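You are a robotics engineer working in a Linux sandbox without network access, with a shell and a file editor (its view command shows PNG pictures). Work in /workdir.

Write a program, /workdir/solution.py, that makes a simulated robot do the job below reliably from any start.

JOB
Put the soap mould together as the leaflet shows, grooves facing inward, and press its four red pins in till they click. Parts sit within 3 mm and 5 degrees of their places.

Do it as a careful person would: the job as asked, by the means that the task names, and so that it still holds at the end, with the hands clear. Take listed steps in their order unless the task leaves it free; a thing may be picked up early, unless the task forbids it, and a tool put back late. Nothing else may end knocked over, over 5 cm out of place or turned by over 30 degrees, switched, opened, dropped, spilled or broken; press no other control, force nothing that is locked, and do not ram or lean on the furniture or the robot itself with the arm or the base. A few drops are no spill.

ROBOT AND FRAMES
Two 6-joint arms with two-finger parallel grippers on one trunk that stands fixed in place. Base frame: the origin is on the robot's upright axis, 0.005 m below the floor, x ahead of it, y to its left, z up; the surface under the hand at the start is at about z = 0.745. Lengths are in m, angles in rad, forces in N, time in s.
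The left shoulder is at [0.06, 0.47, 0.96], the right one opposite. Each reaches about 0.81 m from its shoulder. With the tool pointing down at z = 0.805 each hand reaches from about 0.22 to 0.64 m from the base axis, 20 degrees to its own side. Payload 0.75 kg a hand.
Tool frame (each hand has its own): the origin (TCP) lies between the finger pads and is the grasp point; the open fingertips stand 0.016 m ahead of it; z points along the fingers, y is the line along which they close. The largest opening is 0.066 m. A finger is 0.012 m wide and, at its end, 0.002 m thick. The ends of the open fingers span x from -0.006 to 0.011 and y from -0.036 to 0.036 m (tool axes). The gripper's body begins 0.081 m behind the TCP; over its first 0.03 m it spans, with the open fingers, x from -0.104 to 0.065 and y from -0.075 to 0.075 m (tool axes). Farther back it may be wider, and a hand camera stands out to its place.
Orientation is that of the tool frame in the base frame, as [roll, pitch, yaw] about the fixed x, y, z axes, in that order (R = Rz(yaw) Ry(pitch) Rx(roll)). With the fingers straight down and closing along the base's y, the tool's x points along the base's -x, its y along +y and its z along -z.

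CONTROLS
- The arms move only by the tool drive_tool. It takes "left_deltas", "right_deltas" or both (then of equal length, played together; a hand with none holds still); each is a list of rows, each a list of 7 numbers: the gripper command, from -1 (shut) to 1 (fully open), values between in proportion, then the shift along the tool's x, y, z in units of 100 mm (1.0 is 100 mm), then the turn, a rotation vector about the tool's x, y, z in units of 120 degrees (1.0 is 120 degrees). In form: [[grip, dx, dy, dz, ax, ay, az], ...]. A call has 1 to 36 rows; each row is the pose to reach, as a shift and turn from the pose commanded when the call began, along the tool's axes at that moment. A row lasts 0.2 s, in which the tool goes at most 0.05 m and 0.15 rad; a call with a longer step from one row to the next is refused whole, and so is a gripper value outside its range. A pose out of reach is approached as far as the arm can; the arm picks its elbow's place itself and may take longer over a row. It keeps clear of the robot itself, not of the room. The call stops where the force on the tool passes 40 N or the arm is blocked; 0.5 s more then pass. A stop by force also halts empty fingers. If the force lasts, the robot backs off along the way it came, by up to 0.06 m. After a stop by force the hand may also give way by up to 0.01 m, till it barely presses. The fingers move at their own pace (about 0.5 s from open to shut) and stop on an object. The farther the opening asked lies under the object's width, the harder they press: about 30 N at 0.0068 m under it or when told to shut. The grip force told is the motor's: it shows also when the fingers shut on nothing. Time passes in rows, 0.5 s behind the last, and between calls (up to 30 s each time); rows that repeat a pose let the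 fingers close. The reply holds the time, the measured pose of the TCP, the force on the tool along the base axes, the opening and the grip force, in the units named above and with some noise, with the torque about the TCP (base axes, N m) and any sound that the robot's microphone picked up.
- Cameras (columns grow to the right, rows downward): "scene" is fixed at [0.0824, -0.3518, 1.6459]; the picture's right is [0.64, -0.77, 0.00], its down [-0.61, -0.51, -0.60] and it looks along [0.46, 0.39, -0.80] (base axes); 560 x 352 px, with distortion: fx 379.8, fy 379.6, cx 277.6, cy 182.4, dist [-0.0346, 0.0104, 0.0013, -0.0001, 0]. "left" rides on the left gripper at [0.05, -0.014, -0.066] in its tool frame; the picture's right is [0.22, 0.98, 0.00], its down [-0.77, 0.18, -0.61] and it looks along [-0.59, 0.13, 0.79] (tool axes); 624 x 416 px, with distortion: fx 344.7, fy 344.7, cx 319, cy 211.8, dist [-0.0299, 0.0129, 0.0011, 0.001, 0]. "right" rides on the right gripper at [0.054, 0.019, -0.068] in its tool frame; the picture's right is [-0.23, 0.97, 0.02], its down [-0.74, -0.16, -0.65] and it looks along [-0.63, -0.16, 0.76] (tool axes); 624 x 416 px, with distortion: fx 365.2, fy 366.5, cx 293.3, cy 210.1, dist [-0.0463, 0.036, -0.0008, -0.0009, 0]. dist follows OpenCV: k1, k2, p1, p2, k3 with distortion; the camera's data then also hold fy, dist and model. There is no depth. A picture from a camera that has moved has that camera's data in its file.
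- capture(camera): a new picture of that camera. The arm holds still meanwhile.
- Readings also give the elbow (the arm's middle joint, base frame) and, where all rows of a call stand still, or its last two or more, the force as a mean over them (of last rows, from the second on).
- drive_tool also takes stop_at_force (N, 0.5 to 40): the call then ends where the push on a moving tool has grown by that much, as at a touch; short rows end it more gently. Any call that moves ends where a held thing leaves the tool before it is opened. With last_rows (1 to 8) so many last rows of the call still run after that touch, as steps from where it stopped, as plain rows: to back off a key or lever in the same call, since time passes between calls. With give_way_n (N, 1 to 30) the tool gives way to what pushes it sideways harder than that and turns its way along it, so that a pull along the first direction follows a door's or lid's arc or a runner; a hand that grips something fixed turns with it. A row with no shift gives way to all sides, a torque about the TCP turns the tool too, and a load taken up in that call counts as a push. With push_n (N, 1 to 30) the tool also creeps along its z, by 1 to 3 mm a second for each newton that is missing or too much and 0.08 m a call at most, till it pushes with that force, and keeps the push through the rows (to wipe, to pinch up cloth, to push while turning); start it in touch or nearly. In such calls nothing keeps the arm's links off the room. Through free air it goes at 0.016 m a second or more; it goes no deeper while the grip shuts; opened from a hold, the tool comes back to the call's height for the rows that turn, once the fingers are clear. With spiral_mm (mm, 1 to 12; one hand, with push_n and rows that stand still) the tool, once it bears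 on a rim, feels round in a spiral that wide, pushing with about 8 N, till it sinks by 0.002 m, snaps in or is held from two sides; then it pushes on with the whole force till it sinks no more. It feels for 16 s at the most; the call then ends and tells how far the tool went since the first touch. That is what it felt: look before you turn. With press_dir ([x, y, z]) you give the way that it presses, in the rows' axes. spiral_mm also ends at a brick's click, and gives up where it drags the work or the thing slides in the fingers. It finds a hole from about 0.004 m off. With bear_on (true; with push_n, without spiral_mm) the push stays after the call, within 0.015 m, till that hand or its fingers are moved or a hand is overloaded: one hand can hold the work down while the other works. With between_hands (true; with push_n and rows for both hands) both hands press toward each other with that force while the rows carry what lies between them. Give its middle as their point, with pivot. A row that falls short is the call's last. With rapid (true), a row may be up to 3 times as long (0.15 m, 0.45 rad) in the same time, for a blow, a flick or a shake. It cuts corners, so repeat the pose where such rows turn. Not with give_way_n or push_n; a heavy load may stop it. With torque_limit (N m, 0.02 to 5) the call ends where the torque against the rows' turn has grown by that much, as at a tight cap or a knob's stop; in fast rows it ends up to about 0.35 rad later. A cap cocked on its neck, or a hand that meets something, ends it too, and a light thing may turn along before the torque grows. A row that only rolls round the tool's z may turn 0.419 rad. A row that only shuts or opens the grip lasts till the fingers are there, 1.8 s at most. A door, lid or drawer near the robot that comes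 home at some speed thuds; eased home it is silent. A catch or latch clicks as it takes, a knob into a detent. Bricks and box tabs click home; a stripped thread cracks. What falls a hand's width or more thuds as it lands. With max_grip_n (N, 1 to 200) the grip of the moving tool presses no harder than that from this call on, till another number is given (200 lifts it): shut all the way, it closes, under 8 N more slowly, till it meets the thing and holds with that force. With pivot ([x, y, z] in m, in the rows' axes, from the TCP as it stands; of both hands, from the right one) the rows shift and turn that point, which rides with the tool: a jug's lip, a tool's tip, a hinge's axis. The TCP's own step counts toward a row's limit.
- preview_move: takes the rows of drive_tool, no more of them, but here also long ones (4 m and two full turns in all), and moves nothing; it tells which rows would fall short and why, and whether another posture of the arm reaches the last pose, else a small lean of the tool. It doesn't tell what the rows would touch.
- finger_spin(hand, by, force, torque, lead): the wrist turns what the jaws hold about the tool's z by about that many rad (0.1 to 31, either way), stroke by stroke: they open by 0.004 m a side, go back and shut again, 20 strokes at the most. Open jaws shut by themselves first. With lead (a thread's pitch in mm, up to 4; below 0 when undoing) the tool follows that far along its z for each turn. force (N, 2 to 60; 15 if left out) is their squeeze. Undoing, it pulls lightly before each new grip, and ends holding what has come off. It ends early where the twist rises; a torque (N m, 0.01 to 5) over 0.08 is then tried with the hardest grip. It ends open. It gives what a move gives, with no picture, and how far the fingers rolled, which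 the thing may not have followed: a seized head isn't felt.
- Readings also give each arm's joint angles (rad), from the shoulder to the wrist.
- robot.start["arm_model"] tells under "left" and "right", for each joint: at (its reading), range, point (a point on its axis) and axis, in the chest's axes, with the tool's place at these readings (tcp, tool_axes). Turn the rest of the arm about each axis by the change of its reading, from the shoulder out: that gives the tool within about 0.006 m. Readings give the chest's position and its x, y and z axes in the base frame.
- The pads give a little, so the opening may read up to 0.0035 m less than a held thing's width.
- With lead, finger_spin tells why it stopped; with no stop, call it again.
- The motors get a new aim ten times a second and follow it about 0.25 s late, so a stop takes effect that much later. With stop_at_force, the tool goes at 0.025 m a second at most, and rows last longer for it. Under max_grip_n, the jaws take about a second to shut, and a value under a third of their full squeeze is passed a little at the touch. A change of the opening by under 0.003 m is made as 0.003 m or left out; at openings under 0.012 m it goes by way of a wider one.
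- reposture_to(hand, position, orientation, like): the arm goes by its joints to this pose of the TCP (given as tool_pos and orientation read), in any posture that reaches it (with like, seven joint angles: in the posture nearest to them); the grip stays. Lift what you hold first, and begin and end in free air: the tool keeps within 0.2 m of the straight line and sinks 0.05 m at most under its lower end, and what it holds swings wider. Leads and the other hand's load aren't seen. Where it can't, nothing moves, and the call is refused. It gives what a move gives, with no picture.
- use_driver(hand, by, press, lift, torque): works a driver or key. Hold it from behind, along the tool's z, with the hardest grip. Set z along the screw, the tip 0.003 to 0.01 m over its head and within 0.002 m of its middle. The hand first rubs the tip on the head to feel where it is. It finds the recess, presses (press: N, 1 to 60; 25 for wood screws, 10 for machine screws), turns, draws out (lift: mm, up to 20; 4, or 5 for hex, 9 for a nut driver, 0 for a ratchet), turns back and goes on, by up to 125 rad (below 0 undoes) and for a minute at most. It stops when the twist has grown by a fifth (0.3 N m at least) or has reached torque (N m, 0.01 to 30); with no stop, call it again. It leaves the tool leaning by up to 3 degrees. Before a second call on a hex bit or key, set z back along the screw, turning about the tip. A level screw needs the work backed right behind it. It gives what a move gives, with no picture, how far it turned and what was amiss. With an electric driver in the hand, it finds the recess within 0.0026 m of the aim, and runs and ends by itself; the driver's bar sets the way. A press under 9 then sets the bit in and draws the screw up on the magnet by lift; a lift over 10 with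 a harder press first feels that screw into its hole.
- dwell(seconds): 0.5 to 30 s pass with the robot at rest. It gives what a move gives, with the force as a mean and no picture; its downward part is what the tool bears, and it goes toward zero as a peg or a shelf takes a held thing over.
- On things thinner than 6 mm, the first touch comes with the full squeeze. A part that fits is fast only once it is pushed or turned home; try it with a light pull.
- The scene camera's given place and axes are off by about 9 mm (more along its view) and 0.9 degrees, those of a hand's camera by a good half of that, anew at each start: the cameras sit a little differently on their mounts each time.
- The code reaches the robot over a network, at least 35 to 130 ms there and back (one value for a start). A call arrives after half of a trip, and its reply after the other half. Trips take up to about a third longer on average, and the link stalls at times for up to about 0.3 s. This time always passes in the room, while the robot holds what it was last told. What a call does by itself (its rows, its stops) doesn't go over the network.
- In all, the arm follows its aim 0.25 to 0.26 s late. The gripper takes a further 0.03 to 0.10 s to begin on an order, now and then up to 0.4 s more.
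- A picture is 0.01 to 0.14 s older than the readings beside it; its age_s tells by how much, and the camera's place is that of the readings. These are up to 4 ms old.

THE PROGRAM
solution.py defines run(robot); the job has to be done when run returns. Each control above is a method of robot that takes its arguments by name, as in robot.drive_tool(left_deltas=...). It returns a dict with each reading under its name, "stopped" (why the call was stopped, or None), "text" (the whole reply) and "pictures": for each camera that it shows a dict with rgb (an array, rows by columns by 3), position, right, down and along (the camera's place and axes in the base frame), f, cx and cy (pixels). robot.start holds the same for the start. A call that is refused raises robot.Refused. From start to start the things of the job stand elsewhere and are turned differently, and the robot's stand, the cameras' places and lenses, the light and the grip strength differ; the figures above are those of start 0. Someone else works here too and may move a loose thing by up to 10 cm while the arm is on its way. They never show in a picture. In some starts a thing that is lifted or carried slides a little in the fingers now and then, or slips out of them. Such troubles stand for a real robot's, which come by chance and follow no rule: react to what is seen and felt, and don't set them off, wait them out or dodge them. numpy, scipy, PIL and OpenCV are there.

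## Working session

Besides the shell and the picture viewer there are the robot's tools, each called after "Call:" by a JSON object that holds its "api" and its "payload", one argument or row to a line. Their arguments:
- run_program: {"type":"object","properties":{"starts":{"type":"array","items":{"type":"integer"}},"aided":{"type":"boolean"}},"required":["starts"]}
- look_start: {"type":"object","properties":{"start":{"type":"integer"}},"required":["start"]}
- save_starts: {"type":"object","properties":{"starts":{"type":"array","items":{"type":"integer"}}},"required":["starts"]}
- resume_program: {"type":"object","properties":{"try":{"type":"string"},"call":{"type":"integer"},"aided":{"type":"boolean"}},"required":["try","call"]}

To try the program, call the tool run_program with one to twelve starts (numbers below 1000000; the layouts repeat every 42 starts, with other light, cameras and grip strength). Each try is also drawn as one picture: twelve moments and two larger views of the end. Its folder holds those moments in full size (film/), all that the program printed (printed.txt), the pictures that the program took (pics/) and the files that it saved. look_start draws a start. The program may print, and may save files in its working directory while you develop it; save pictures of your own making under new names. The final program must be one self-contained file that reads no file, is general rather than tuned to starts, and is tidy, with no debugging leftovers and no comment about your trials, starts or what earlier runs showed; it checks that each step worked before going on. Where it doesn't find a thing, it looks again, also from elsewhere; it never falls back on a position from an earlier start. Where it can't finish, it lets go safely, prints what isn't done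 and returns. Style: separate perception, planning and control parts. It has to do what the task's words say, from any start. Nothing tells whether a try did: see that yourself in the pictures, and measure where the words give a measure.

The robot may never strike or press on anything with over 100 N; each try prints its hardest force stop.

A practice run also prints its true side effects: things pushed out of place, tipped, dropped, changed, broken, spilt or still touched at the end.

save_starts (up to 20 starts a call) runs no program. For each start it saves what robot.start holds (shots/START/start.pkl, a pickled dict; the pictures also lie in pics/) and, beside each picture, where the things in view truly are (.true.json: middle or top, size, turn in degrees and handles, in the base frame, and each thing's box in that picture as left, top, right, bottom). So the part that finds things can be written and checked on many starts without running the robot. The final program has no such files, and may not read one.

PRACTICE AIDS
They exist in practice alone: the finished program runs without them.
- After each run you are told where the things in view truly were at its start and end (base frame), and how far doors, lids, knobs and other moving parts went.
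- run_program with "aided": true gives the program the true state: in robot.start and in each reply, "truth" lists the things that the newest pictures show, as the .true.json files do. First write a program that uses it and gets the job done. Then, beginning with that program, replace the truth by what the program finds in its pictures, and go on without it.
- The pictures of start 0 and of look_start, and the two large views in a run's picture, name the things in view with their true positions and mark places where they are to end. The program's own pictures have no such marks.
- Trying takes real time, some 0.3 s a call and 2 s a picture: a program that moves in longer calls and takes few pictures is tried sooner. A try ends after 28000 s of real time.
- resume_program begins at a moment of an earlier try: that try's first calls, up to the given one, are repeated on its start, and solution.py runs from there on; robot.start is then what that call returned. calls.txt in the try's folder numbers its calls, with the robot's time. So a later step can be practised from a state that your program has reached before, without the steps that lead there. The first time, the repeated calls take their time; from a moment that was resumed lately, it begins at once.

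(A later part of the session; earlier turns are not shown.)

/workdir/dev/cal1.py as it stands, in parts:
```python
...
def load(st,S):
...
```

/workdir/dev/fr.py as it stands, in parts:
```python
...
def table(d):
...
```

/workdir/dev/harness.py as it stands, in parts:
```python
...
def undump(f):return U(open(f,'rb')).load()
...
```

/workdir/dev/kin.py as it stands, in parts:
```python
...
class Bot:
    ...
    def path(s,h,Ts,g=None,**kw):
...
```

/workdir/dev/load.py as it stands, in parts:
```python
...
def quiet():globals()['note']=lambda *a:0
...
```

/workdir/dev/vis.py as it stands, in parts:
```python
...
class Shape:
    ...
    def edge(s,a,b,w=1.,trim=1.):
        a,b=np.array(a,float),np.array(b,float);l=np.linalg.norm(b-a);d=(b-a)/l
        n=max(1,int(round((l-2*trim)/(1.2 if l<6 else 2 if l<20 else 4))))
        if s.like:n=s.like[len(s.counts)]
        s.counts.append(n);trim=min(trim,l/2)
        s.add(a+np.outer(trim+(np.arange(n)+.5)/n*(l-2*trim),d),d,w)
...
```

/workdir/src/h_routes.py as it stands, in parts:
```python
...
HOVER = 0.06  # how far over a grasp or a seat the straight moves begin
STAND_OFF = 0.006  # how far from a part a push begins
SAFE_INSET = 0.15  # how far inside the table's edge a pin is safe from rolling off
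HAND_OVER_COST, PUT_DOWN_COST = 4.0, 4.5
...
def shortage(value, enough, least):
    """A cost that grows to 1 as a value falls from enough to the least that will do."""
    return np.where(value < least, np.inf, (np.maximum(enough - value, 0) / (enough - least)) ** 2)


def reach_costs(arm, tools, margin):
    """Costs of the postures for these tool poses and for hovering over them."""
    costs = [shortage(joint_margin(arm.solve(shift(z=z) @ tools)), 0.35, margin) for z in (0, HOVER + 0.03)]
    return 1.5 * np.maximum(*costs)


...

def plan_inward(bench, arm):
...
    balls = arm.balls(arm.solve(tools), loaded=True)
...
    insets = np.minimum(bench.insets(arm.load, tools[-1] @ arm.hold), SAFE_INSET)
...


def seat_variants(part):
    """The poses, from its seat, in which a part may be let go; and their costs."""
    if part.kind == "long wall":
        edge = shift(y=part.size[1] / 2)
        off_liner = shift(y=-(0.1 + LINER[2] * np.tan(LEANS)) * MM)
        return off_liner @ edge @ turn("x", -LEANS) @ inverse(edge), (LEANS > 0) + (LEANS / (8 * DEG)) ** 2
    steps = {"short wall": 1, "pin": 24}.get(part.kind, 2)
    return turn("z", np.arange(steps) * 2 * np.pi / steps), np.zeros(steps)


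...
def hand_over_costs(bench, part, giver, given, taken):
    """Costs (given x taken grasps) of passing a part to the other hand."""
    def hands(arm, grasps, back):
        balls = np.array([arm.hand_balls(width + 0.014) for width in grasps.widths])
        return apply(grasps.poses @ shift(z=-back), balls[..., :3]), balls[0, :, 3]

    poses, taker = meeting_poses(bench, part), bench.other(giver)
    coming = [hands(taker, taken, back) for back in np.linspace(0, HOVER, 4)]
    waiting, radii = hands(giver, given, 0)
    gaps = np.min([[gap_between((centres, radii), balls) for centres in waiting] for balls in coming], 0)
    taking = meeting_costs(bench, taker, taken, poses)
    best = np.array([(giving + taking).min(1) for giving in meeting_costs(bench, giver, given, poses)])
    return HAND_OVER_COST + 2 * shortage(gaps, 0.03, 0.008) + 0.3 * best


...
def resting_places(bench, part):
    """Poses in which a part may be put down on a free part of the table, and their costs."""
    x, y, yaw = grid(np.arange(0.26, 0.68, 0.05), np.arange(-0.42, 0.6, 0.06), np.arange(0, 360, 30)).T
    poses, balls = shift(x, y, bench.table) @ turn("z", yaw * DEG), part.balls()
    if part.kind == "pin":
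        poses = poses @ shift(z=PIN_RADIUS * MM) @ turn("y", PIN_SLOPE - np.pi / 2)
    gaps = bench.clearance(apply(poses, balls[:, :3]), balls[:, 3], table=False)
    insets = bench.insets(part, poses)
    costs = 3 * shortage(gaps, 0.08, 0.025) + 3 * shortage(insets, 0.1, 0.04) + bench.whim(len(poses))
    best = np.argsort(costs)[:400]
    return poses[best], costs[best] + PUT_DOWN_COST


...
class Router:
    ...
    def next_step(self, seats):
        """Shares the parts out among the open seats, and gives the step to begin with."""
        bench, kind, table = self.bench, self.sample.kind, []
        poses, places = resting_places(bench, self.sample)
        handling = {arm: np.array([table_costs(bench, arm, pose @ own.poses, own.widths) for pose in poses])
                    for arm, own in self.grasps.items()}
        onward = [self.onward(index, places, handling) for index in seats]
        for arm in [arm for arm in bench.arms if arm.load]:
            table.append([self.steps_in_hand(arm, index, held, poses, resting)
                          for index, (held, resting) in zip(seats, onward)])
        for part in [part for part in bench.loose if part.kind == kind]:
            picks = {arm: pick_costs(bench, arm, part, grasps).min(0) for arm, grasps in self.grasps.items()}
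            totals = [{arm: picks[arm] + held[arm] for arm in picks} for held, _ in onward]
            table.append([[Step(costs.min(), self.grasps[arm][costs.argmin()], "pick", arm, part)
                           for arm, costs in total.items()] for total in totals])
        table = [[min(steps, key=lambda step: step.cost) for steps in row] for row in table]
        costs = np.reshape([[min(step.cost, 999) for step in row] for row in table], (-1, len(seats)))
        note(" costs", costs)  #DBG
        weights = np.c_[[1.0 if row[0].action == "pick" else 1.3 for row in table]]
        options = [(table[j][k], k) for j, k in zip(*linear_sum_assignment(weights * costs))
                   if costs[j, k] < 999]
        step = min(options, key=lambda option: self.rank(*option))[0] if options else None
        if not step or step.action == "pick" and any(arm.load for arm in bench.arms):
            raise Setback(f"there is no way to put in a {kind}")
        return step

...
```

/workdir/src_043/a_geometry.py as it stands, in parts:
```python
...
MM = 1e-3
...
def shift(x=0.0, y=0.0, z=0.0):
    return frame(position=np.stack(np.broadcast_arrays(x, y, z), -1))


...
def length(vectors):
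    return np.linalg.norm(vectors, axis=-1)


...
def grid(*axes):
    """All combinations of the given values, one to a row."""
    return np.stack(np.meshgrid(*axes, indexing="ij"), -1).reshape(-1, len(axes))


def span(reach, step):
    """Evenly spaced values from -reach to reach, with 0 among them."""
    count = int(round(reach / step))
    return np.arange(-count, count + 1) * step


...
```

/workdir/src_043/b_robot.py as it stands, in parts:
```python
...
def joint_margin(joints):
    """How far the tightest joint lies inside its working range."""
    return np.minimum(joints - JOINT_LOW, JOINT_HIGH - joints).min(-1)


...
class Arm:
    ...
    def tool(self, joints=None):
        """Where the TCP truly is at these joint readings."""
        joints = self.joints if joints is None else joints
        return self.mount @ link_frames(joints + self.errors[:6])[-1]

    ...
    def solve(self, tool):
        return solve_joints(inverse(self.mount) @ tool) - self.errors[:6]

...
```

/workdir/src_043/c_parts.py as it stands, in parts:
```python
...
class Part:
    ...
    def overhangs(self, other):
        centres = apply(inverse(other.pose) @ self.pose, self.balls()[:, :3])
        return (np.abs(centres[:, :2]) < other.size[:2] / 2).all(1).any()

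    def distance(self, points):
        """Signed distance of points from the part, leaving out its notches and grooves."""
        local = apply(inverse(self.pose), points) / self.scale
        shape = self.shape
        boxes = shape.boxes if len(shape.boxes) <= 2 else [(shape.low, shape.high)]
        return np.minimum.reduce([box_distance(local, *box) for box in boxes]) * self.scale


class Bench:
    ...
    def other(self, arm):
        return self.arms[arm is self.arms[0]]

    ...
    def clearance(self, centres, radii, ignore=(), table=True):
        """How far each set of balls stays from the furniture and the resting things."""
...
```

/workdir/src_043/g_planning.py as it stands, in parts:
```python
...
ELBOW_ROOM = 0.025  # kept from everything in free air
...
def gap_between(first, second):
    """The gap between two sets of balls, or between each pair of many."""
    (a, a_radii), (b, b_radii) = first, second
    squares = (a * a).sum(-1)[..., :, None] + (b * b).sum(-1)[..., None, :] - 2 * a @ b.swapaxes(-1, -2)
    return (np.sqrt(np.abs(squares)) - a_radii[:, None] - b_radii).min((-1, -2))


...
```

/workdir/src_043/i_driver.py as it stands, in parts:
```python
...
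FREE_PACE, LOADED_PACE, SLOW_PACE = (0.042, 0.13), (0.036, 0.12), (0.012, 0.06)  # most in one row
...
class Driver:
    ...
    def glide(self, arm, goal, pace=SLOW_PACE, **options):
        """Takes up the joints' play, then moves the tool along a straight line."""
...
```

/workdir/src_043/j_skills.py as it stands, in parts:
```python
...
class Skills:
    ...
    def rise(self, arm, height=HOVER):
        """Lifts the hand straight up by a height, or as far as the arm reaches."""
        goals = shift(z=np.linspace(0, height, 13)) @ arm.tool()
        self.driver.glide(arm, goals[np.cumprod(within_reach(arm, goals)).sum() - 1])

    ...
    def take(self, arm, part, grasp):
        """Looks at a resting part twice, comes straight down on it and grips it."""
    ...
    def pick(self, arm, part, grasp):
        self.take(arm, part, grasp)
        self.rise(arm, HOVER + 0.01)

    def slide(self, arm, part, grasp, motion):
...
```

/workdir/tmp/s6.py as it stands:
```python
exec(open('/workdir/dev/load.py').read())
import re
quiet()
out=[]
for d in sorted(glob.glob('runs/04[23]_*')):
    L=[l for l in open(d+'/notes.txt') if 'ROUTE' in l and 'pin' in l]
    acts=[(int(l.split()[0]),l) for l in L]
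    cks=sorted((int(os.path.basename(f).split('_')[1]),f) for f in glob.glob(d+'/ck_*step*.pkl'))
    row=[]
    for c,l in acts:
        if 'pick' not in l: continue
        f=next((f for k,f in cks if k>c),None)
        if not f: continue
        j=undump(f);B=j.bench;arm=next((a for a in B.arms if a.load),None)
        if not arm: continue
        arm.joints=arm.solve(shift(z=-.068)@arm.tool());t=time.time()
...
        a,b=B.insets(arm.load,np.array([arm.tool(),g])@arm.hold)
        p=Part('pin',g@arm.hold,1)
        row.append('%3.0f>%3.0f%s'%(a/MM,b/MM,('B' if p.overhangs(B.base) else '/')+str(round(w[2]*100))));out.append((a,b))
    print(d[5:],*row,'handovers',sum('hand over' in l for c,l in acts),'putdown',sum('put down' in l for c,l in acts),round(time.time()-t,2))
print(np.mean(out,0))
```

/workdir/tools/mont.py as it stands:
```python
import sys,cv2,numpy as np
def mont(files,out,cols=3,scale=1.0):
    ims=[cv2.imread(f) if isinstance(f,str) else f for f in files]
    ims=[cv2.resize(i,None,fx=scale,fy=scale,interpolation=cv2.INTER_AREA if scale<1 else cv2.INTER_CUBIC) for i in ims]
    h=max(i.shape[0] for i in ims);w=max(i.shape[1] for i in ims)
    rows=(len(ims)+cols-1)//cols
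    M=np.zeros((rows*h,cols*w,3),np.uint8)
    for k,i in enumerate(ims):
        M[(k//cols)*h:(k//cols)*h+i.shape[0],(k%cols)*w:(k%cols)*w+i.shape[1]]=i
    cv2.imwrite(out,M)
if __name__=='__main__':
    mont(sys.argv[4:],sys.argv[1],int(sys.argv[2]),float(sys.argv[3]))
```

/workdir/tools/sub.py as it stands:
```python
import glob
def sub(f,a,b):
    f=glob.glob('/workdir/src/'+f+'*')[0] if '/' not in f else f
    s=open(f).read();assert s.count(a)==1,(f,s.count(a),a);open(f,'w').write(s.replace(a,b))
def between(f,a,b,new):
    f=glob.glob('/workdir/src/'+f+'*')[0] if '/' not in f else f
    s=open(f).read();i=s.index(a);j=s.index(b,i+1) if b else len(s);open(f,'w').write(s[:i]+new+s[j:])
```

```bash
cd /workdir; export OPENBLAS_NUM_THREADS=1; cat > tmp/e.py <<'EOF'
exec(open('tools/sub.py').read())
between('h_','def plan_inward(bench, arm):','def seat_variants(part):','''def plan_inward(bench, arm):
    """The shift, first up and then level, by which a hand takes its load away from the table's edge."""
    ways = grid(span(0.14, 0.02), span(0.14, 0.02), (0.03, 0.05, HOVER + 0.01))
    tools = shift(*ways.T[:2, None] * np.c_[0:1:9j], ways[:, 2]) @ arm.tool()
    balls = arm.balls(arm.solve(tools), loaded=True)
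    free = (bench.clearance(*balls, table=False) > 0.01) & np.isfinite(reach_costs(arm, tools, 0.1))
    free &= gap_between(balls, bench.other(arm).balls()) > ELBOW_ROOM
    insets = np.minimum(bench.insets(arm.load, tools[-1] @ arm.hold), SAFE_INSET)
    gains = free.all(0) * (insets - insets[len(ways) // 2])
    return ways[np.argmax(gains - 0.2 * length(ways[:, :2]) - ways[:, 2])]


''')
EOF
python tmp/e.py; python - <<'EOF'
s=open('/workdir/tmp/s6.py').read()
s=s.replace("shift(z=-.04)","shift(z=-.068)").replace("g=plan_inward(B,arm)","w=plan_inward(B,arm);g=shift(*w)@arm.tool()").replace("'B' if p.overhangs(B.base) else ' '))","('B' if p.overhangs(B.base) else '/')+str(round(w[2]*100))))")
open('/workdir/tmp/s6.py','w').write(s)
EOF
python tmp/s6.py
```

```text
042_start210 121>143/3  29>151/3  86>150/7 161>161/3  81> 81/3 172>172/3 handovers 0 putdown 2 0.13
042_start211  36>141/3  27>153/5  92>149/5 138>158/3 handovers 0 putdown 0 0.14
042_start213  23>155/3  61>145/7  84>163/3  19>122/7 handovers 0 putdown 0 0.16
042_start214  80>159B7  65>147/3  10> 53B3  12>156/3 handovers 0 putdown 0 0.14
042_start216   8>  8/3  33>151/3   8>150B7   5>131/3 138>158/3 handovers 0 putdown 1 0.11
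042_start217 106>126/3  49>150/3  36> 36/3  26>163/5 103>163/3 handovers 0 putdown 1 0.11
042_start219   2>139/3   3> 63/3  12>135/5  70>153/5 handovers 1 putdown 0 0.15
042_start220  58>157/3   7>152/3 233>233/3  61>153/3 238>238/3  46> 66/3 233>233/3 handovers 0 putdown 3 0.15
042_start222 174>174/3 212>212/3  42>157/5 232>232/3  39>156/3 231>231/3   2>131/5 242>242/3 handovers 0 putdown 4 0.16
042_start223  54>154/3  47>148/5  -3>133/5  14>121/5 handovers 2 putdown 0 0.14
042_start225  38>149/3 125>149/3  17>139B7  16>147/3 228>228/3 handovers 0 putdown 1 0.14
042_start226  50>158B7  11>106/3  50>166B7  16>114/7 174>174/3 handovers 0 putdown 1 0.12
043_start228  57>147/7   0> 78/3  13> 53/3   9>151B7 handovers 0 putdown 0 0.14
043_start229  -6>133/3 137>157/3  61>100/3  31>153/3 118>155/3 handovers 0 putdown 1 0.13
043_start231 117>148/3  12>162/5  46>150/7  80> 80/3 178>178/3 handovers 0 putdown 1 0.13
043_start232  64>152/3  25>139/3  69>111/3  16> 76/5 112>151/3 handovers 2 putdown 1 0.14
043_start233  38>150/3 -10>136/5  74>152/7  46>124/7 handovers 0 putdown 0 0.17
043_start235  80>127/3  26>142/5  70>162/3  53>160/3 handovers 3 putdown 0 0.15
043_start237  35>159/5  55>151/3  13>147/7 330>330/3 135>151/3 handovers 0 putdown 1 0.15
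043_start239   7>125/5   7>129/7   7>152B7 233>233/3  22>150/7 237>237/3 handovers 0 putdown 2 0.16
043_start254  63>135/3  11>103/3  82>116/3 147>147/3 123>147/3 handovers 0 putdown 0 0.2
043_start257  25>151/7  34>150/3  57>155/7  27> 27/3 handovers 0 putdown 0 0.16
043_start260  83>143/3  23>146/5  68>155/3 149>149/3 handovers 1 putdown 0 0.18
043_start263  33>156/3  27>149/7  71> 91/3  64>147/5 handovers 0 putdown 0 0.14
[0.07 0.15]
```

```bash
cd /workdir; export OPENBLAS_NUM_THREADS=1; cat > tmp/e.py <<'EOF'
exec(open('tools/sub.py').read())
between('h_','def plan_inward(bench, arm):','def seat_variants(part):','''def plan_inward(bench, arm):
    """The shift, first up and then level, by which a hand takes its load away from the table's edge."""
    ways = grid(span(0.14, 0.02), span(0.14, 0.02), (0.03, 0.05, HOVER + 0.01))
    tools = shift(*ways.T[:2, None] * np.c_[0:1:9j], ways[:, 2]) @ arm.tool()
    postures = arm.solve(tools)
    balls = arm.balls(postures, loaded=True)
    free = (bench.clearance(*balls, table=False) > 0.01) & (joint_margin(postures) > 0.08)
    free &= gap_between(balls, bench.other(arm).balls()) > ELBOW_ROOM
    free &= bench.base.distance(arm.load.middle + ways * [1, 1, 0]) > 0
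    insets = np.minimum(bench.insets(arm.load, tools[-1] @ arm.hold), SAFE_INSET)
    gains = free.all(0) * (insets - insets[len(ways) // 2])
    return ways[np.argmax(gains - 0.2 * length(ways[:, :2]) - ways[:, 2])]


''')
sub('h_','3 * shortage(insets, 0.1, 0.04) + bench','3 * shortage(insets, SAFE_INSET, 0.04) + bench')
sub('h_','''    return HAND_OVER_COST + 2 * shortage(gaps, 0.03, 0.008) + 0.3 * best''','''    return HAND_OVER_COST + 2 * (part.kind == "pin") + 2 * shortage(gaps, 0.03, 0.008) + 0.3 * best''')
sub('h_',"how far inside the table's edge a pin is safe from rolling off","how far inside the table's edge a part is safe from falling off")
sub('j_','''        self.take(arm, part, grasp)
        self.rise(arm, HOVER + 0.01)
''','''        """Lifts a part; a pin, which could roll off the table, is first taken away from the edge."""
        self.take(arm, part, grasp)
        top = arm.tool()[2, 3] + HOVER + 0.01
        if part.kind == "pin" and (way := plan_inward(self.bench, arm))[:2].any():
            goal = shift(*way) @ arm.tool()
            self.rise(arm, way[2])
            self.driver.glide(arm, goal, LOADED_PACE)
        self.rise(arm, max(top - arm.tool()[2, 3], 0))
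''')
EOF
python tmp/e.py; python tmp/s6.py; awk 'length>110 && !/#DBG/' src/*.py
```

```text
042_start210 121>143/3  29>151/3  86>150/7 161>161/3  81> 81/3 172>172/3 handovers 0 putdown 2 0.1
042_start211  36>141/3  27>153/5  92>149/5 138>158/3 handovers 0 putdown 0 0.11
042_start213  23>155/3  61>145/7  84>163/3  19>142/7 handovers 0 putdown 0 0.14
042_start214  80>159B7  65>147/3  10> 53B3  12>156/3 handovers 0 putdown 0 0.13
042_start216   8>  8/3  33>151/3   8>150B7   5>131/3 138>158/3 handovers 0 putdown 1 0.1
042_start217 106>126/3  49>150/3  36> 36/3  26>163/5 103>163/3 handovers 0 putdown 1 0.09
042_start219   2>139/3   3>104/3  12>133/5  70>153/5 handovers 1 putdown 0 0.11
042_start220  58>157/3   7>152/3 233>233/3  61>153/3 238>238/3  46> 66/3 233>233/3 handovers 0 putdown 3 0.12
042_start222 174>174/3 212>212/3  42>157/5 232>232/3  39>156/3 231>231/3   2>131/5 242>242/3 handovers 0 putdown 4 0.12
042_start223  54>154/3  47>147/5  -3>133/5  14>121/5 handovers 2 putdown 0 0.11
042_start225  38>149/3 125>149/3  17>144B7  16>147/3 228>228/3 handovers 0 putdown 1 0.23
042_start226  50>148B7  11>106/3  50>113/3  16>114/7 174>174/3 handovers 0 putdown 1 0.1
043_start228  57>153/7   0> 78/3  13> 53/3   9>151B7 handovers 0 putdown 0 0.12
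043_start229  -6>133/3 137>157/3  61>100/3  31>153/3 118>155/3 handovers 0 putdown 1 0.09
043_start231 117>148/3  12>162/5  46>150/7  80> 80/3 178>178/3 handovers 0 putdown 1 0.11
043_start232  64>157/3  25>139/3  69>111/3  16> 76/5 112>151/3 handovers 2 putdown 1 0.1
043_start233  38>150/3 -10>136/5  74>152/7  46>124/7 handovers 0 putdown 0 0.13
043_start235  80>127/3  26>142/5  70>162/3  53>160/3 handovers 3 putdown 0 0.12
043_start237  35>159/5  55>151/3  13>148B7 330>330/3 135>151/3 handovers 0 putdown 1 0.1
043_start239   7>125/5   7>129/7   7>152B7 233>233/3  22>150/7 237>237/3 handovers 0 putdown 2 0.13
043_start254  63>135/3  11>103/3  82>121/3 147>147/3 123>147/3 handovers 0 putdown 0 0.13
043_start257  25>151/7  34>150/3  57>155/7  27>119/5 handovers 0 putdown 0 0.13
043_start260  83>143/3  23>146/5  68>155/3 149>149/3 handovers 1 putdown 0 0.15
043_start263  33>156/3  27>128/5  71> 91/3  64>147/3 handovers 0 putdown 0 0.12
[0.07 0.15]
```

```bash
cd /workdir; cat tools/n.sh; W=170 tools/n.sh 043_start239 1120 1240 'seated|PLACED|mould|SETBACK|STOCK|ROUTE|costs|belied|review' | head -90
```

```text
#!/bin/bash
# n.sh run from to [pattern]
awk -v a=$2 -v b=$3 '$1>=a && $1<=b' runs/$1/notes.txt | grep -E "${4:- AT |CAUGHT|THROUGH|feel|SETBACK|press|TEXT}" | sed -E 's/^ *([0-9]+) +[0-9.]+ +/\1 /; s/([0-9]\.[0-9]{2})[0-9]/\1/g' | cut -c1-${W:-170}
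1133 mould [-0.0 -0.1 -0.8] [-0.0 -0.1 -0.0 0.0] [0.0 0.0 -0.0 0.0] [-0.0 -0.2 -0.0 -0.3] [0.0 0.0 0.0 -0.1]
1140 mould [-0.0 0.0 0.3] [-0.0 -0.1 -0.0 -0.1] [0.0 0.0 -0.0 0.0] [-0.1 -0.3 -0.1 -0.3] [0.0 -0.0 0.0 -0.0]
1143 SETBACK the right arm cannot reach that far
1148 mould 0.67 [440.1 -56.4 744.4] -99.37
1148 seated pin 1 [65.0 61.0 60.0 12.6 13.1 7.1 5.5 4.0]
1148 PLACED pin 1 True [0.0 0.3 -0.9 0.1 0.6 -0.9]
1148 seated pin 2 [68.4 64.3 64.1 22.2 14.7 9.7 5.8 5.8]
1148 PLACED pin 2 True [-0.0 0.5 1.2 -0.6 0.1 1.2]
1148 seated pin 0 [73.0 68.9 68.2 22.5 23.3 11.9 12.2 9.5]
1148 PLACED pin 0 True [0.2 0.4 0.5 -0.5 0.4 0.5]
1148 seated pin 3 [65.1 61.1 59.3 22.6 12.8 13.7 9.7 9.9]
1148 PLACED pin 3 True [0.4 0.6 -0.7 0.8 1.0 -0.7]
1148 seated short divider 3 [57.4 53.2 15.6 28.7 11.5 14.6 12.9 46.4 10.9 33.5]
1148 PLACED short divider 3 True [-0.5 -0.7 0.4 -0.5 -0.4 0.5 -0.5 -0.4 0.5]
1148 seated short divider 1 [43.3 39.9 25.2 31.2 13.8 9.8 12.8 29.6 23.4 20.0]
1148 PLACED short divider 1 True [-1.3 -0.9 -0.1 -1.3 -0.5 -0.4 -1.2 -0.5 -0.2]
1148 seated long divider 0 [62.8 58.8 42.8 36.6 36.7]
1148 PLACED long divider 0 True [0.6 -1.0 -0.5 0.6 -0.3 -0.4 0.6 -0.4 -0.5]
1148 seated short divider 2 [29.9 24.0 15.0 36.4 6.9 37.5 5.5 17.0 13.7 28.5]
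1148 PLACED short divider 2 False [0.1 -1.3 39.2 0.1 -1.3 38.4 0.3 -1.5 38.8]
1148 seated long divider 1 [54.9 50.9 15.5 20.3 13.2]
1148 PLACED long divider 1 True [0.5 -0.3 -0.1 0.5 0.1 -0.1 0.5 -0.1 -0.1]
1148 seated long wall 1 [57.5 53.5 53.6 54.0 53.6]
1148 PLACED long wall 1 True [-0.0 -0.1 0.2 -0.0 0.3 -0.0 -0.0 -0.1 0.1]
1148 seated short wall 1 [51.6 48.6 14.8 44.9 48.3 21.2 16.3 11.6 19.8 35.1 15.6 15.1 39.4 50.1 14.6 45.5 48.6 50.2 38.6 49.1 49.7 12.4 44.4 22.3 15.4]
1148 PLACED short wall 1 True [0.0 0.1 0.8 0.0 0.1 -0.3 0.2 -0.2 0.3]
1148 seated short wall 0 [65.0 61.0 9.8 45.3 61.5 15.7 4.2 13.7 16.9 33.4 9.8 15.2 42.9 61.7 11.4 48.4 61.3 62.3 60.2 61.3 60.7 56.1 55.2 54.9 48.1]
1148 PLACED short wall 0 True [-0.3 0.9 0.6 -0.3 0.1 0.7 -0.3 0.5 0.7]
1148 seated long wall 0 [68.0 64.2 64.0 64.0 64.2]
1148 PLACED long wall 0 True [-0.3 -0.3 -0.6 -0.3 0.0 -0.4 -0.4 -0.4 -0.5]
1148 seated short divider 0 [5.1 1.1 3.8 1.7 4.2 4.4 8.1 1.8 5.1 4.5]
1148 seated short divider 2 [21.0 17.0 11.2 20.8 5.5 14.4 7.3 0.4 17.9 36.9]
1148 costs [15.0 2.4 3.1 0.9]
1148 ROUTE 2.4 short divider fit R 2
1152 mould [-0.3 -0.4 -0.8] [-0.0 -0.0 -0.0 -0.4] [-0.0 0.2 -0.0 0.0] [-0.0 -0.2 -0.0 -0.3] [-0.0 -0.0 -0.0 0.0]
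1156 mould [-0.2 -0.2 -0.3] [-0.0 -0.1 -0.0 -0.4] [0.0 0.2 0.0 0.0] [-0.1 -0.2 -0.1 -0.3] [0.0 -0.0 0.0 -0.0]
1156 SETBACK the short divider cannot be made out in the right hand
1161 mould 0.61 [439.4 -57.2 744.4] -99.48
1161 seated pin 1 [51.3 47.3 45.6 7.8 8.5 9.4 9.9 8.9]
1161 PLACED pin 1 True [0.1 0.5 0.6 0.0 1.1 0.5]
1161 seated pin 2 [72.7 68.8 68.5 43.1 22.5 7.0 7.6 5.6]
1161 PLACED pin 2 True [-0.3 0.2 0.1 -0.7 0.3 0.1]
1161 seated pin 0 [64.2 60.2 58.0 10.6 9.5 2.4 2.8 3.1]
1161 PLACED pin 0 True [-0.1 1.5 -1.1 -0.4 2.0 -1.1]
1161 seated pin 3 [28.1 24.1 23.1 -0.6 -0.7 -0.8 -0.6 -4.0]
1161 seated short divider 3 [58.1 54.1 13.6 21.8 6.8 12.1 12.1 22.7 8.0 8.3]
1161 PLACED short divider 3 True [0.1 -0.9 -0.0 0.1 -0.8 -0.2 0.1 -0.8 -0.1]
1161 seated short divider 1 [62.8 58.9 12.5 56.1 11.4 4.0 2.2 45.1 2.0 51.1]
1161 PLACED short divider 1 True [-0.1 -0.8 -0.3 -0.1 -1.1 -0.5 -0.1 -0.8 -0.4]
1161 seated long divider 0 [56.8 52.5 12.2 16.3 15.8]
1161 PLACED long divider 0 True [0.5 -0.7 -0.3 0.5 -0.2 0.1 0.5 -0.3 -0.1]
1161 seated long divider 1 [55.4 51.4 11.1 10.7 1.5]
1161 PLACED long divider 1 True [0.0 -0.1 -0.1 0.0 0.0 0.0 0.0 -0.1 -0.0]
1161 seated long wall 1 [65.5 61.4 61.0 60.9 61.1]
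1161 PLACED long wall 1 True [0.0 -0.2 -0.3 0.0 0.1 0.1 -0.0 0.0 -0.1]
1161 seated short wall 1 [58.4 53.4 18.5 47.6 53.2 23.8 11.0 10.3 25.3 44.1 13.2 16.4 48.2 51.6 19.9 47.0 52.4 53.7 22.9 51.9 51.0 12.2 20.5 12.0 6.2]
1161 PLACED short wall 1 True [0.0 1.5 -1.2 -0.0 1.0 1.1 -0.5 -0.2 -0.1]
1161 seated short wall 0 [62.5 58.3 12.9 21.8 58.4 19.4 3.8 10.0 19.2 40.7 8.5 23.0 43.9 58.8 6.1 19.1 57.8 59.1 39.9 55.4 57.6 44.4 21.3 50.1 43.3]
1161 PLACED short wall 0 True [0.1 -0.2 0.3 0.1 0.1 0.2 0.2 0.1 0.2]
1161 seated long wall 0 [66.6 61.9 61.9 62.7 61.1]
1161 PLACED long wall 0 True [-0.0 -0.5 -0.2 -0.0 -0.2 -0.0 -0.0 -0.3 -0.1]
1161 seated short divider 0 [2.7 -1.3 -1.5 -1.5 -2.1 4.4 -1.8 -1.4 -1.3 -1.5]
1161 seated short divider 2 [60.6 56.6 14.4 32.3 10.9 10.0 18.2 22.3 12.7 29.3]
1161 PLACED short divider 2 True [-0.0 -1.6 -1.4 -0.0 -1.3 -0.5 -0.2 -0.5 -0.9]
1161 costs [20.2 4.8]
1161 SETBACK there is no way to put in a short divider
1165 mould 0.69 [439.7 -56.5 744.4] -99.40
1165 seated short divider 2 [65.1 66.5 19.0 37.4 12.8 9.9 15.1 29.3 14.3 30.6]
1165 PLACED short divider 2 True [-0.1 -1.2 -0.6 -0.1 -1.1 -0.9 -0.0 -1.1 -0.7]
1165 seated pin 1 [51.7 48.1 46.1 11.4 10.6 14.7 15.3 15.1]
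1165 PLACED pin 1 True [-0.1 0.1 0.6 -0.5 0.1 0.6]
1165 seated pin 2 [68.2 64.2 63.9 25.2 19.4 9.4 5.0 3.7]
1165 PLACED pin 2 True [-0.2 -0.1 0.4 -0.5 0.1 0.4]
1165 seated pin 0 [73.5 69.2 69.0 14.6 9.7 5.3 3.3 7.1]
1165 PLACED pin 0 True [0.1 0.2 0.4 -0.6 0.7 0.4]
1165 seated pin 3 [65.0 61.1 59.0 17.8 18.9 16.1 16.7 12.2]
1165 PLACED pin 3 True [0.5 -0.2 -0.1 1.1 -0.7 -0.1]
1165 seated short divider 3 [45.2 41.2 4.9 5.7 4.6 10.0 3.2 8.2 6.9 4.0]
1165 PLACED short divider 3 True [-0.2 -1.0 -0.0 -0.2 -1.1 -0.2 -0.1 -1.1 -0.1]
1165 seated short divider 1 [71.4 67.0 14.9 44.3 11.5 26.9 10.3 51.5 9.8 10.5]
1165 PLACED short divider 1 True [-0.3 -0.8 -0.1 -0.3 -1.0 -0.3 -0.2 -0.8 -0.2]
1165 seated long divider 0 [63.5 59.6 9.4 7.6 5.6]
1165 PLACED long divider 0 True [0.7 -0.9 -0.2 0.7 -0.4 0.2 0.7 -0.4 -0.0]
1165 seated long divider 1 [63.0 59.2 10.6 5.2 3.2]
1165 PLACED long divider 1 True [0.3 -0.2 -0.2 0.3 0.2 0.2 0.2 0.0 -0.0]
1165 seated long wall 1 [67.5 63.8 63.5 62.6 63.5]
1165 PLACED long wall 1 True [0.0 -0.4 0.0 0.0 0.1 0.4 -0.0 0.0 0.2]
1165 seated short wall 1 [55.8 50.4 14.0 22.9 50.8 15.3 10.4 11.6 13.0 25.8 10.8 12.3 23.7 50.1 13.7 20.0 50.4 50.0 23.2 41.4 38.6 15.2 35.8 7.2 12.1]
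1165 PLACED short wall 1 True [0.1 2.6 -0.2 0.1 2.2 0.4 -0.0 -0.2 0.0]
1165 seated short wall 0 [69.8 65.7 10.4 17.8 66.8 12.1 9.2 13.1 17.0 18.4 8.7 12.6 19.9 65.8 10.2 12.4 66.5 67.0 63.7 63.7 67.1 66.3 59.4 58.5 54.8]
```

```bash
cd /workdir; cat src/f_tracking.py
```

```text
# ==================================================================================================
# Perception: keeping track of the loose parts, the mould and the hands' loads
# ==================================================================================================

POOR, FAIR, GOOD = 0.3, 0.36, 0.45  # qualities of a fit


def hold_basis(tool, part):
    """Turns twists about the fingertips, along the tool's axes, into twists of a held part."""
    axes, lever = tool[:3, :3], part.pose[:3, 3] - apply(tool, [0, 0, 0.01])
    return np.block([[axes, np.cross(axes.T, lever).T], [np.zeros((3, 3)), axes]])


def hold_spread(tool, part, looseness=1.0):
    """How unsure a held part's pose is: mostly along the pads, and a little by the arm's readings."""
    basis = hold_basis(tool, part) * looseness * [0.003, 0.0005, 0.003, 0.02, 0.06, 0.012]
    return basis @ basis.T + spread(0.3 * MM, 0.0015)


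def pad_twists(tool, part, along, deep, pitch):
    """Twists of a part between the pads: all combinations of some steps along x and z and round y."""
    return grid(along, [0], deep, [0], pitch, [0]) @ hold_basis(tool, part).T


def cocking_twists(part):
    """Twists of a bar that is gripped from edge to edge, and so may have rolled between the pads."""
    steps = grid(span(0.003, 0.001), span(0.002, 0.001), span(0.003, 0.001), span(0.3, 0.02), [0], [0])
    steps[:, 1] += steps[:, 3] * part.size[2] / 2
    return steps @ np.kron(np.eye(2), part.pose[:3, :3].T)


def slide_along(views, bench, part, covariance):
    """Moves a bar to where it fits best along its length, which its long edges alone don't tell."""
    pose, finds = part.pose, []
    twists = np.outer(span(0.009, 0.001), np.r_[pose[:3, 0], 0, 0, 0])
    for slide in span(0.045, 0.015):
        part.pose = pose @ shift(slide)
        quality = try_pose(views, [part], bench.parts, covariance, twists)
        finds.append((quality - abs(slide) - 0.04 * bool(slide), part.pose))
    part.pose = max(finds, key=lambda find: find[0])[1]
    note("  slide", np.array([q for q, _ in finds]) * 100, length(part.pose[:3, 3] - pose[:3, 3]) / MM)  #DBG


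def centred(hold):
    """A pin's hold, set right so that the pin lies midway between the pads and parallel to them."""
    head = hold @ shift(z=HEAD_MIDDLE * MM)
    twist = np.r_[0, -head[1, 3], 0, np.cross([0, head[1, 2], 0], head[:3, 2])]
    return nudge(head, twist) @ shift(z=-HEAD_MIDDLE * MM)


def swing_pin(views, bench, pin, tool):
    """Swings a held pin's point round its head to where both edges of the shaft show."""
    axis, closing = pin.pose[:3, 2], tool[:3, 1]
    swings = grid(span(0.16, 0.008), span(0.048, 0.008)) @ [closing, np.cross(axis, closing)]
    twists = np.c_[np.cross(axis, swings) * HEAD_MIDDLE * MM, swings]
    try_pose(views, [pin], bench.parts, hold_spread(tool, pin), twists)


def find_load(views, bench, arm, carried=False):
    """Searches for how the load lies between the fingers, first where it was, then ever more widely."""
    part, tool = arm.load, arm.tool()
    if part.kind == "pin":
        arm.hold = centred(arm.hold)
        part.pose = tool @ arm.hold

    def attempt(x, z, pitch):
        part.pose = tool @ shift(x, 0, z + 0.01) @ turn("y", pitch) @ shift(z=-0.01) @ arm.hold
        twists = pad_twists(tool, part, span(0.007, 0.001), span(0.007, 0.001), span(0.09, 0.01))
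        return try_pose(views, [part], bench.parts, hold_spread(tool, part), twists), part.pose

    cocked = cocking_twists(part) if arm.opening > 0.03 else None
    quality, pose = try_pose(views, [part], bench.parts, hold_spread(tool, part), cocked), part.pose
    first = quality  #DBG
    slips = grid(span(0.024 * carried, 0.012), span(0.012 * carried, 0.012), span(0.48, 0.16))
    for slip in slips[np.argsort(length(slips * [1, 1, 0.06]))]:
        if quality > GOOD and slip[:2 if part.kind == "pin" else 3].any():  # a pin's head fits at any slant
            continue
        found = attempt(*slip)
        if found[0] > (max(quality, POOR) + 0.06 if slip.any() else quality + 0.04):
            quality, pose = found
    note(" load", first, quality, offset(inverse(tool) @ pose @ inverse(arm.hold), np.eye(4)) * 1e3, arm.opening / MM)  #DBG
    if quality > POOR:
        part.pose = pose
        if part.kind == "pin":
            swing_pin(views, bench, part, tool)
        elif carried:
            slide_along(views, bench, part, hold_spread(tool, part))
        arm.hold = inverse(tool) @ part.pose
    part.pose = tool @ arm.hold
    return quality > POOR


def follow(views, bench, parts, reach=0.008):
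    """Looks for some resting parts near where they were; leaves them there if the fit is poor."""
    before = parts[0].pose
    lean = slot_lean(parts[0]) * (len(parts) == 1)
    along, across, yaw = span(reach, reach / 6), span(reach, reach / 8), span(6 * reach, reach)
    twists = sliding_twists(before, along, across, yaw, lean)
    quality = try_pose(views, parts, bench.parts, part_spread(parts[0]), twists)
    note("  follow", parts[0].kind, len(parts), quality, offset(parts[0].pose, before) * 1e3)  #DBG
    if quality < POOR:
        move_together(parts, before)
    return quality > POOR


def belied(views, bench, parts):
    """Whether some parts should show well in the views, but don't."""
    found, expected = Fit(trace_all(views, parts, bench.parts, 4), None).evidence(width=2.0)
    return expected > 40 and found < POOR * expected


def track_part(views, bench, part):
    """Fits a loose part and its neighbours anew; tells whether it is still about where it was."""
    others, before = [other for other in bench.loose if other is not part], part.middle
    for holder in others:
        if holder.kind == "holder" and part.gap_to(holder) < -0.002:
            follow(views, bench, [part] + [other for other in others if other.gap_to(holder) < -0.002])
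    for other in others:
        if part.gap_to(other) < 0.04:
            follow(views, bench, [other], 0.003)
    found = follow(views, bench, [part])
    if found and part.kind != "pin":
        slide_along(views, bench, part, part_spread(part))
    keep("part", views, part, bench.parts)  #DBG
    return found and length(part.middle - before) < 0.02


def find_seated(views, bench, part, least=FAIR):
    """Tells whether a part is at its seat, and finds how it lies there: maybe some way up, or askew."""
    if part.kind == "pin":
        ways = shift(z=np.arange(0, 0.05, 0.008))
    else:
        first, second = grid(*[[0] + [height * MM for height, _ in GATES[part.kind]]] * 2).T
        ways = shift(z=(first + second) / 2) @ turn("y", (first - second) / part.size[0])
    if part.kind == "short wall":  # down in its laps, it may have slid outward with the long walls
        first, second = grid(*[(0, -0.006, -0.012)] * 2)[1:].T
        ways = np.r_[ways, shift(y=(first + second) / 2) @ turn("z", (first - second) / part.size[0])]
    twists = grid(span(0.003, 0.001), span(0.003, 0.001), span(0.004, 0.001), [0], [0], [0])
    views, before, finds = closest_views(views, part, 4) or views, part.pose, []
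    covariance = flat_spread(1 * MM, 0.01, 2 * MM, 0.015)
    for part.pose in (before, *bench.seat_pose(part.kind, part.seat) @ ways):
        quality = try_pose(views, [part], bench.parts, covariance, twists)
        finds.append((quality - 0.04 * bool(finds), part.pose))
    quality, part.pose = max(finds, key=lambda find: find[0])
    note("  seated", part.kind, part.seat, np.array([q for q, _ in finds]) * 100)  #DBG
    if quality < least * (0.58 if part.kind == "long divider" else 1):  # white on white
        part.pose = before
        return False
    fit(views, bench.parts, [([part], covariance)], [other for other in bench.mould if other is not part])
    return True


def review_mould(views, bench):
    """Checks the parts in the mould, and looks for any more in the seats whose turn it is."""
    for part in bench.mould[:0:-1]:
        if find_seated(views, bench, part):
            bench.judge(part)
        elif not part.checked or belied(views, bench, [part]):
            bench.parts.remove(part)
    for kind, index in bench.open_seats:
        part = Part(kind, bench.seat_pose(kind, index), bench.base.scale, index)
        vacant = all((other.kind, other.seat) != (kind, index) for other in bench.parts)
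        if vacant and (kind, index) in bench.due_seats and find_seated(views, bench, part, GOOD):
            doubles = [other for other in bench.parts if other.kind == kind and part.gap_to(other) < 0]
            if all(other in bench.loose for other in doubles):
                bench.parts = [other for other in bench.parts if other not in doubles] + [part]
                bench.judge(part)


def find_mould(views, bench):
    """Finds the mould anew, wherever it may have been moved; tells whether that worked."""
    mould, rough, finds = bench.mould, find_base(views, bench.table), []
    for pose in [bench.base.pose] + ([rough.pose] if rough else []):
        move_together(mould, pose)
        twists = sliding_twists(pose, span(0.016, 0.002), span(0.016, 0.002), span(0.07, 0.01))
        finds.append((try_pose(views, mould, bench.parts, flat_spread(0.004, 0.02), twists), bench.base.pose))
    quality, pose = max(finds, key=lambda find: find[0])
    move_together(mould, pose)
    note("mould", quality, pose[:3, 3] / MM, yaw_of(pose) / DEG)  #DBG
    return quality > POOR


def catch_up(views, bench, wall):
    """Follows an unpinned wall if it fits clearly better a little way off; gives how unsure its pose is."""
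    before, slide = wall.pose, np.r_[wall.pose[:3, 0], 0, 0, 0] * MM
    play = flat_spread(0.3 * MM, 0.003) + np.outer(slide, slide)
    twists = sliding_twists(before, span(0.004, 0.001), span(0.003, 0.0005), span(0.024, 0.004))
    staying, wall.pose = try_pose(views, [wall], bench.parts, play), before
    if try_pose(views, [wall], bench.parts, play, twists) < staying + 0.07:
        wall.pose = before
    if belied(views, bench, [wall]):
        if not follow(views, bench, [wall]) or bench.is_free(wall) and not bench.sits(wall):
            raise Setback(f"a {wall.kind} has left its place")
    return play


def track_mould(views, bench, arm=None):
    """Fits the mould as a whole, then part by part together with an arm's load."""
    mould, pinned = bench.mould, sum(part.kind == "pin" and part.checked for part in bench.mould) > 1
    before = bench.base.pose  #DBG
    for part in mould[1:]:
        if pinned and part.checked:
            part.pose = bench.seat_pose(part.kind, part.seat)
    if belied(views, bench, mould) and not follow(views, bench, mould):
        raise Setback("the mould is not where it was")
    fit(views, bench.parts, [(mould, flat_spread(0.4 * MM, 0.002))])
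    groups = [([arm.load], hold_spread(arm.tool(), arm.load, 0.3))] if arm else []
    for part in mould[1:]:
        if not part.checked:
            groups.append(([part], spread(0.001, 0.01)))
        elif pinned or part.kind == "pin":
            groups.append(([part], flat_spread(0.15 * MM, 0.0015)))
        else:
            groups.append(([part], catch_up(views, bench, part)))
    fit(views, bench.parts, groups, [bench.base])
    note("  mould", offset(bench.base.pose, before)[[0, 1, 5]] * 1e3, *[bench.misses(p)[:2, :2] / MM for p in mould if "wall" in p.kind])  #DBG
    if arm:
        arm.hold = inverse(arm.tool()) @ arm.load.pose
```

```bash
cd /workdir; export OPENBLAS_NUM_THREADS=1; cat > tmp/e.py <<'EOF'
exec(open('tools/sub.py').read())
sub('h_','''        weights = np.c_[[1.0 if row[0].action == "pick" else 1.3 for row in table]]
        options = [(table[j][k], k) for j, k in zip(*linear_sum_assignment(weights * costs))
                   if costs[j, k] < 999]
''','''        in_hand = np.c_[[row[0].action != "pick" for row in table]]  # these have the first claim
        shares = zip(*linear_sum_assignment(np.where(in_hand, 1.3 * costs - 200, costs)))
        options = [(table[j][k], k) for j, k in shares if costs[j, k] < 999]
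''')
sub('f_','''        finds.append((quality - 0.04 * bool(finds), part.pose))
    quality, part.pose''','''        finds.append((quality - (0.1 if part.checked else 0.04) * bool(finds), part.pose))
    quality, part.pose''')
EOF
python tmp/e.py; cat > tmp/s7.py <<'EOF'
exec(open('/workdir/dev/load.py').read())
quiet()
for d,n in (('042_start216',0),('042_start217',2),('042_start214',2),('043_start228',2),('042_start220',5)):
    d='runs/'+d
    c=[int(l.split()[0]) for l in open(d+'/notes.txt') if 'ROUTE' in l and 'pin pick' in l][n]
    cks=sorted((int(os.path.basename(f).split('_')[1]),f) for f in glob.glob(d+'/ck_*step*.pkl'))
    f=next(f for k,f in cks if k>c)
    j=undump(f);bench=j.bench;arm=next(a for a in bench.arms if a.load)
    arm.joints=arm.solve(shift(z=-.068)@arm.tool())
    tools=shift(z=np.array([0,.03,.05,.07]))@arm.tool();P=arm.solve(tools);balls=arm.balls(P,loaded=True)
    print(f,arm.side,arm.load.middle,bench.clearance(*balls,table=False)/MM,joint_margin(P),gap_between(balls,bench.other(arm).balls())/MM,bench.base.distance((arm.load.middle-[0,0,.068])[None]))
EOF
python tmp/s7.py
```

```text
runs/042_start216/ck_0354_step4.pkl right [ 0.2  -0.24  0.81] [-2.12 -2.12 -2.12 -2.12] [0.29 0.29 0.3  0.31] [604.47 593.89 586.89 580.46] [0.1]
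runs/042_start217/ck_0515_step6.pkl right [ 0.32 -0.05  0.82] [-0.36  6.52 13.04 17.21] [0.22 0.25 0.28 0.31] [158.89 148.88 144.68 142.63] [0.04]
runs/042_start214/ck_0484_step6.pkl left [ 0.32 -0.06  0.82] [ 7.59 17.2  30.61 47.58] [0.3  0.36 0.4  0.43] [312.98 297.79 288.82 280.85] [0.07]
runs/043_start228/ck_0498_step6.pkl left [ 0.36 -0.09  0.81] [19.15 31.93 40.73 50.92] [0.17 0.22 0.25 0.28] [277.77 265.76 252.79 240.65] [0.08]
runs/042_start220/ck_0525_step7.pkl left [0.28 0.2  0.82] [11.76 20.6  30.42 34.72] [0.3  0.4  0.46 0.47] [168.47 169.77 173.18 178.5 ] [0.04]
```

```bash
cd /workdir; export OPENBLAS_NUM_THREADS=1; du -sh runs/0[0-3]* 2>/dev/null | sort -h | tail -3; rm -f runs/03*/k_*_watch.pkl runs/04[012]*/k_*_watch.pkl; df -h . | tail -1; python tools/build.py; python tools/build.py final >/dev/null; wc solution.py; python -m pyflakes solution.py 2>&1 | head; python tools/build.py; cat tools/ov.sh
```

```text
889M	runs/039_start154
896M	runs/039_start152
922M	runs/039_start179
/dev/vda        252G   35G   47G  43% /
{}
3279 lines
  3217  20610 166929 solution.py
python3.13: No module named pyflakes
{}
3279 lines
#!/bin/bash
# ov.sh RUN : one line per start
for r in runs/$1_*; do echo -n "${r#runs/}: "; grep -E "ROUTE|THROUGH|SETBACK|snap|CRASH|END|thud|force" $r/notes.txt | sed -E 's/^ *([0-9]+) +[0-9.]+ +/\1 /; s/^[0-9]+ THROUGH .* attempt (.*)/\1/; s/^([0-9]+) ROUTE ([0-9]+)\.. (.)[a-z]* ?(.)[a-z]* pick (.).*/|\1 \3\4\2\5/; s/^[0-9]+ ROUTE .* hand over.*/>/; s/^[0-9]+ ROUTE .* put down.*/_/; s/^[0-9]+ ROUTE .* fit . (.).*/#\1:/; s/^([0-9]+) SETBACK (the |there is )?(.*)/[\1 \3]/; s/^.*heard: snap.*/*/; s/^([0-9]+) .*thud.*/(\1 thud)/; s/^([0-9]+) TEXT.*force.*/(\1 F)/; s/cannot be made out in the/unseen/; s/long divider/ld/; s/short divider/sd/; s/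 arm cannot reach that far/ reach/; s/END cpu ([0-9]+).* real ([0-9]+).*/END \1 \2/' | tr '\n' ' '; echo; done
```

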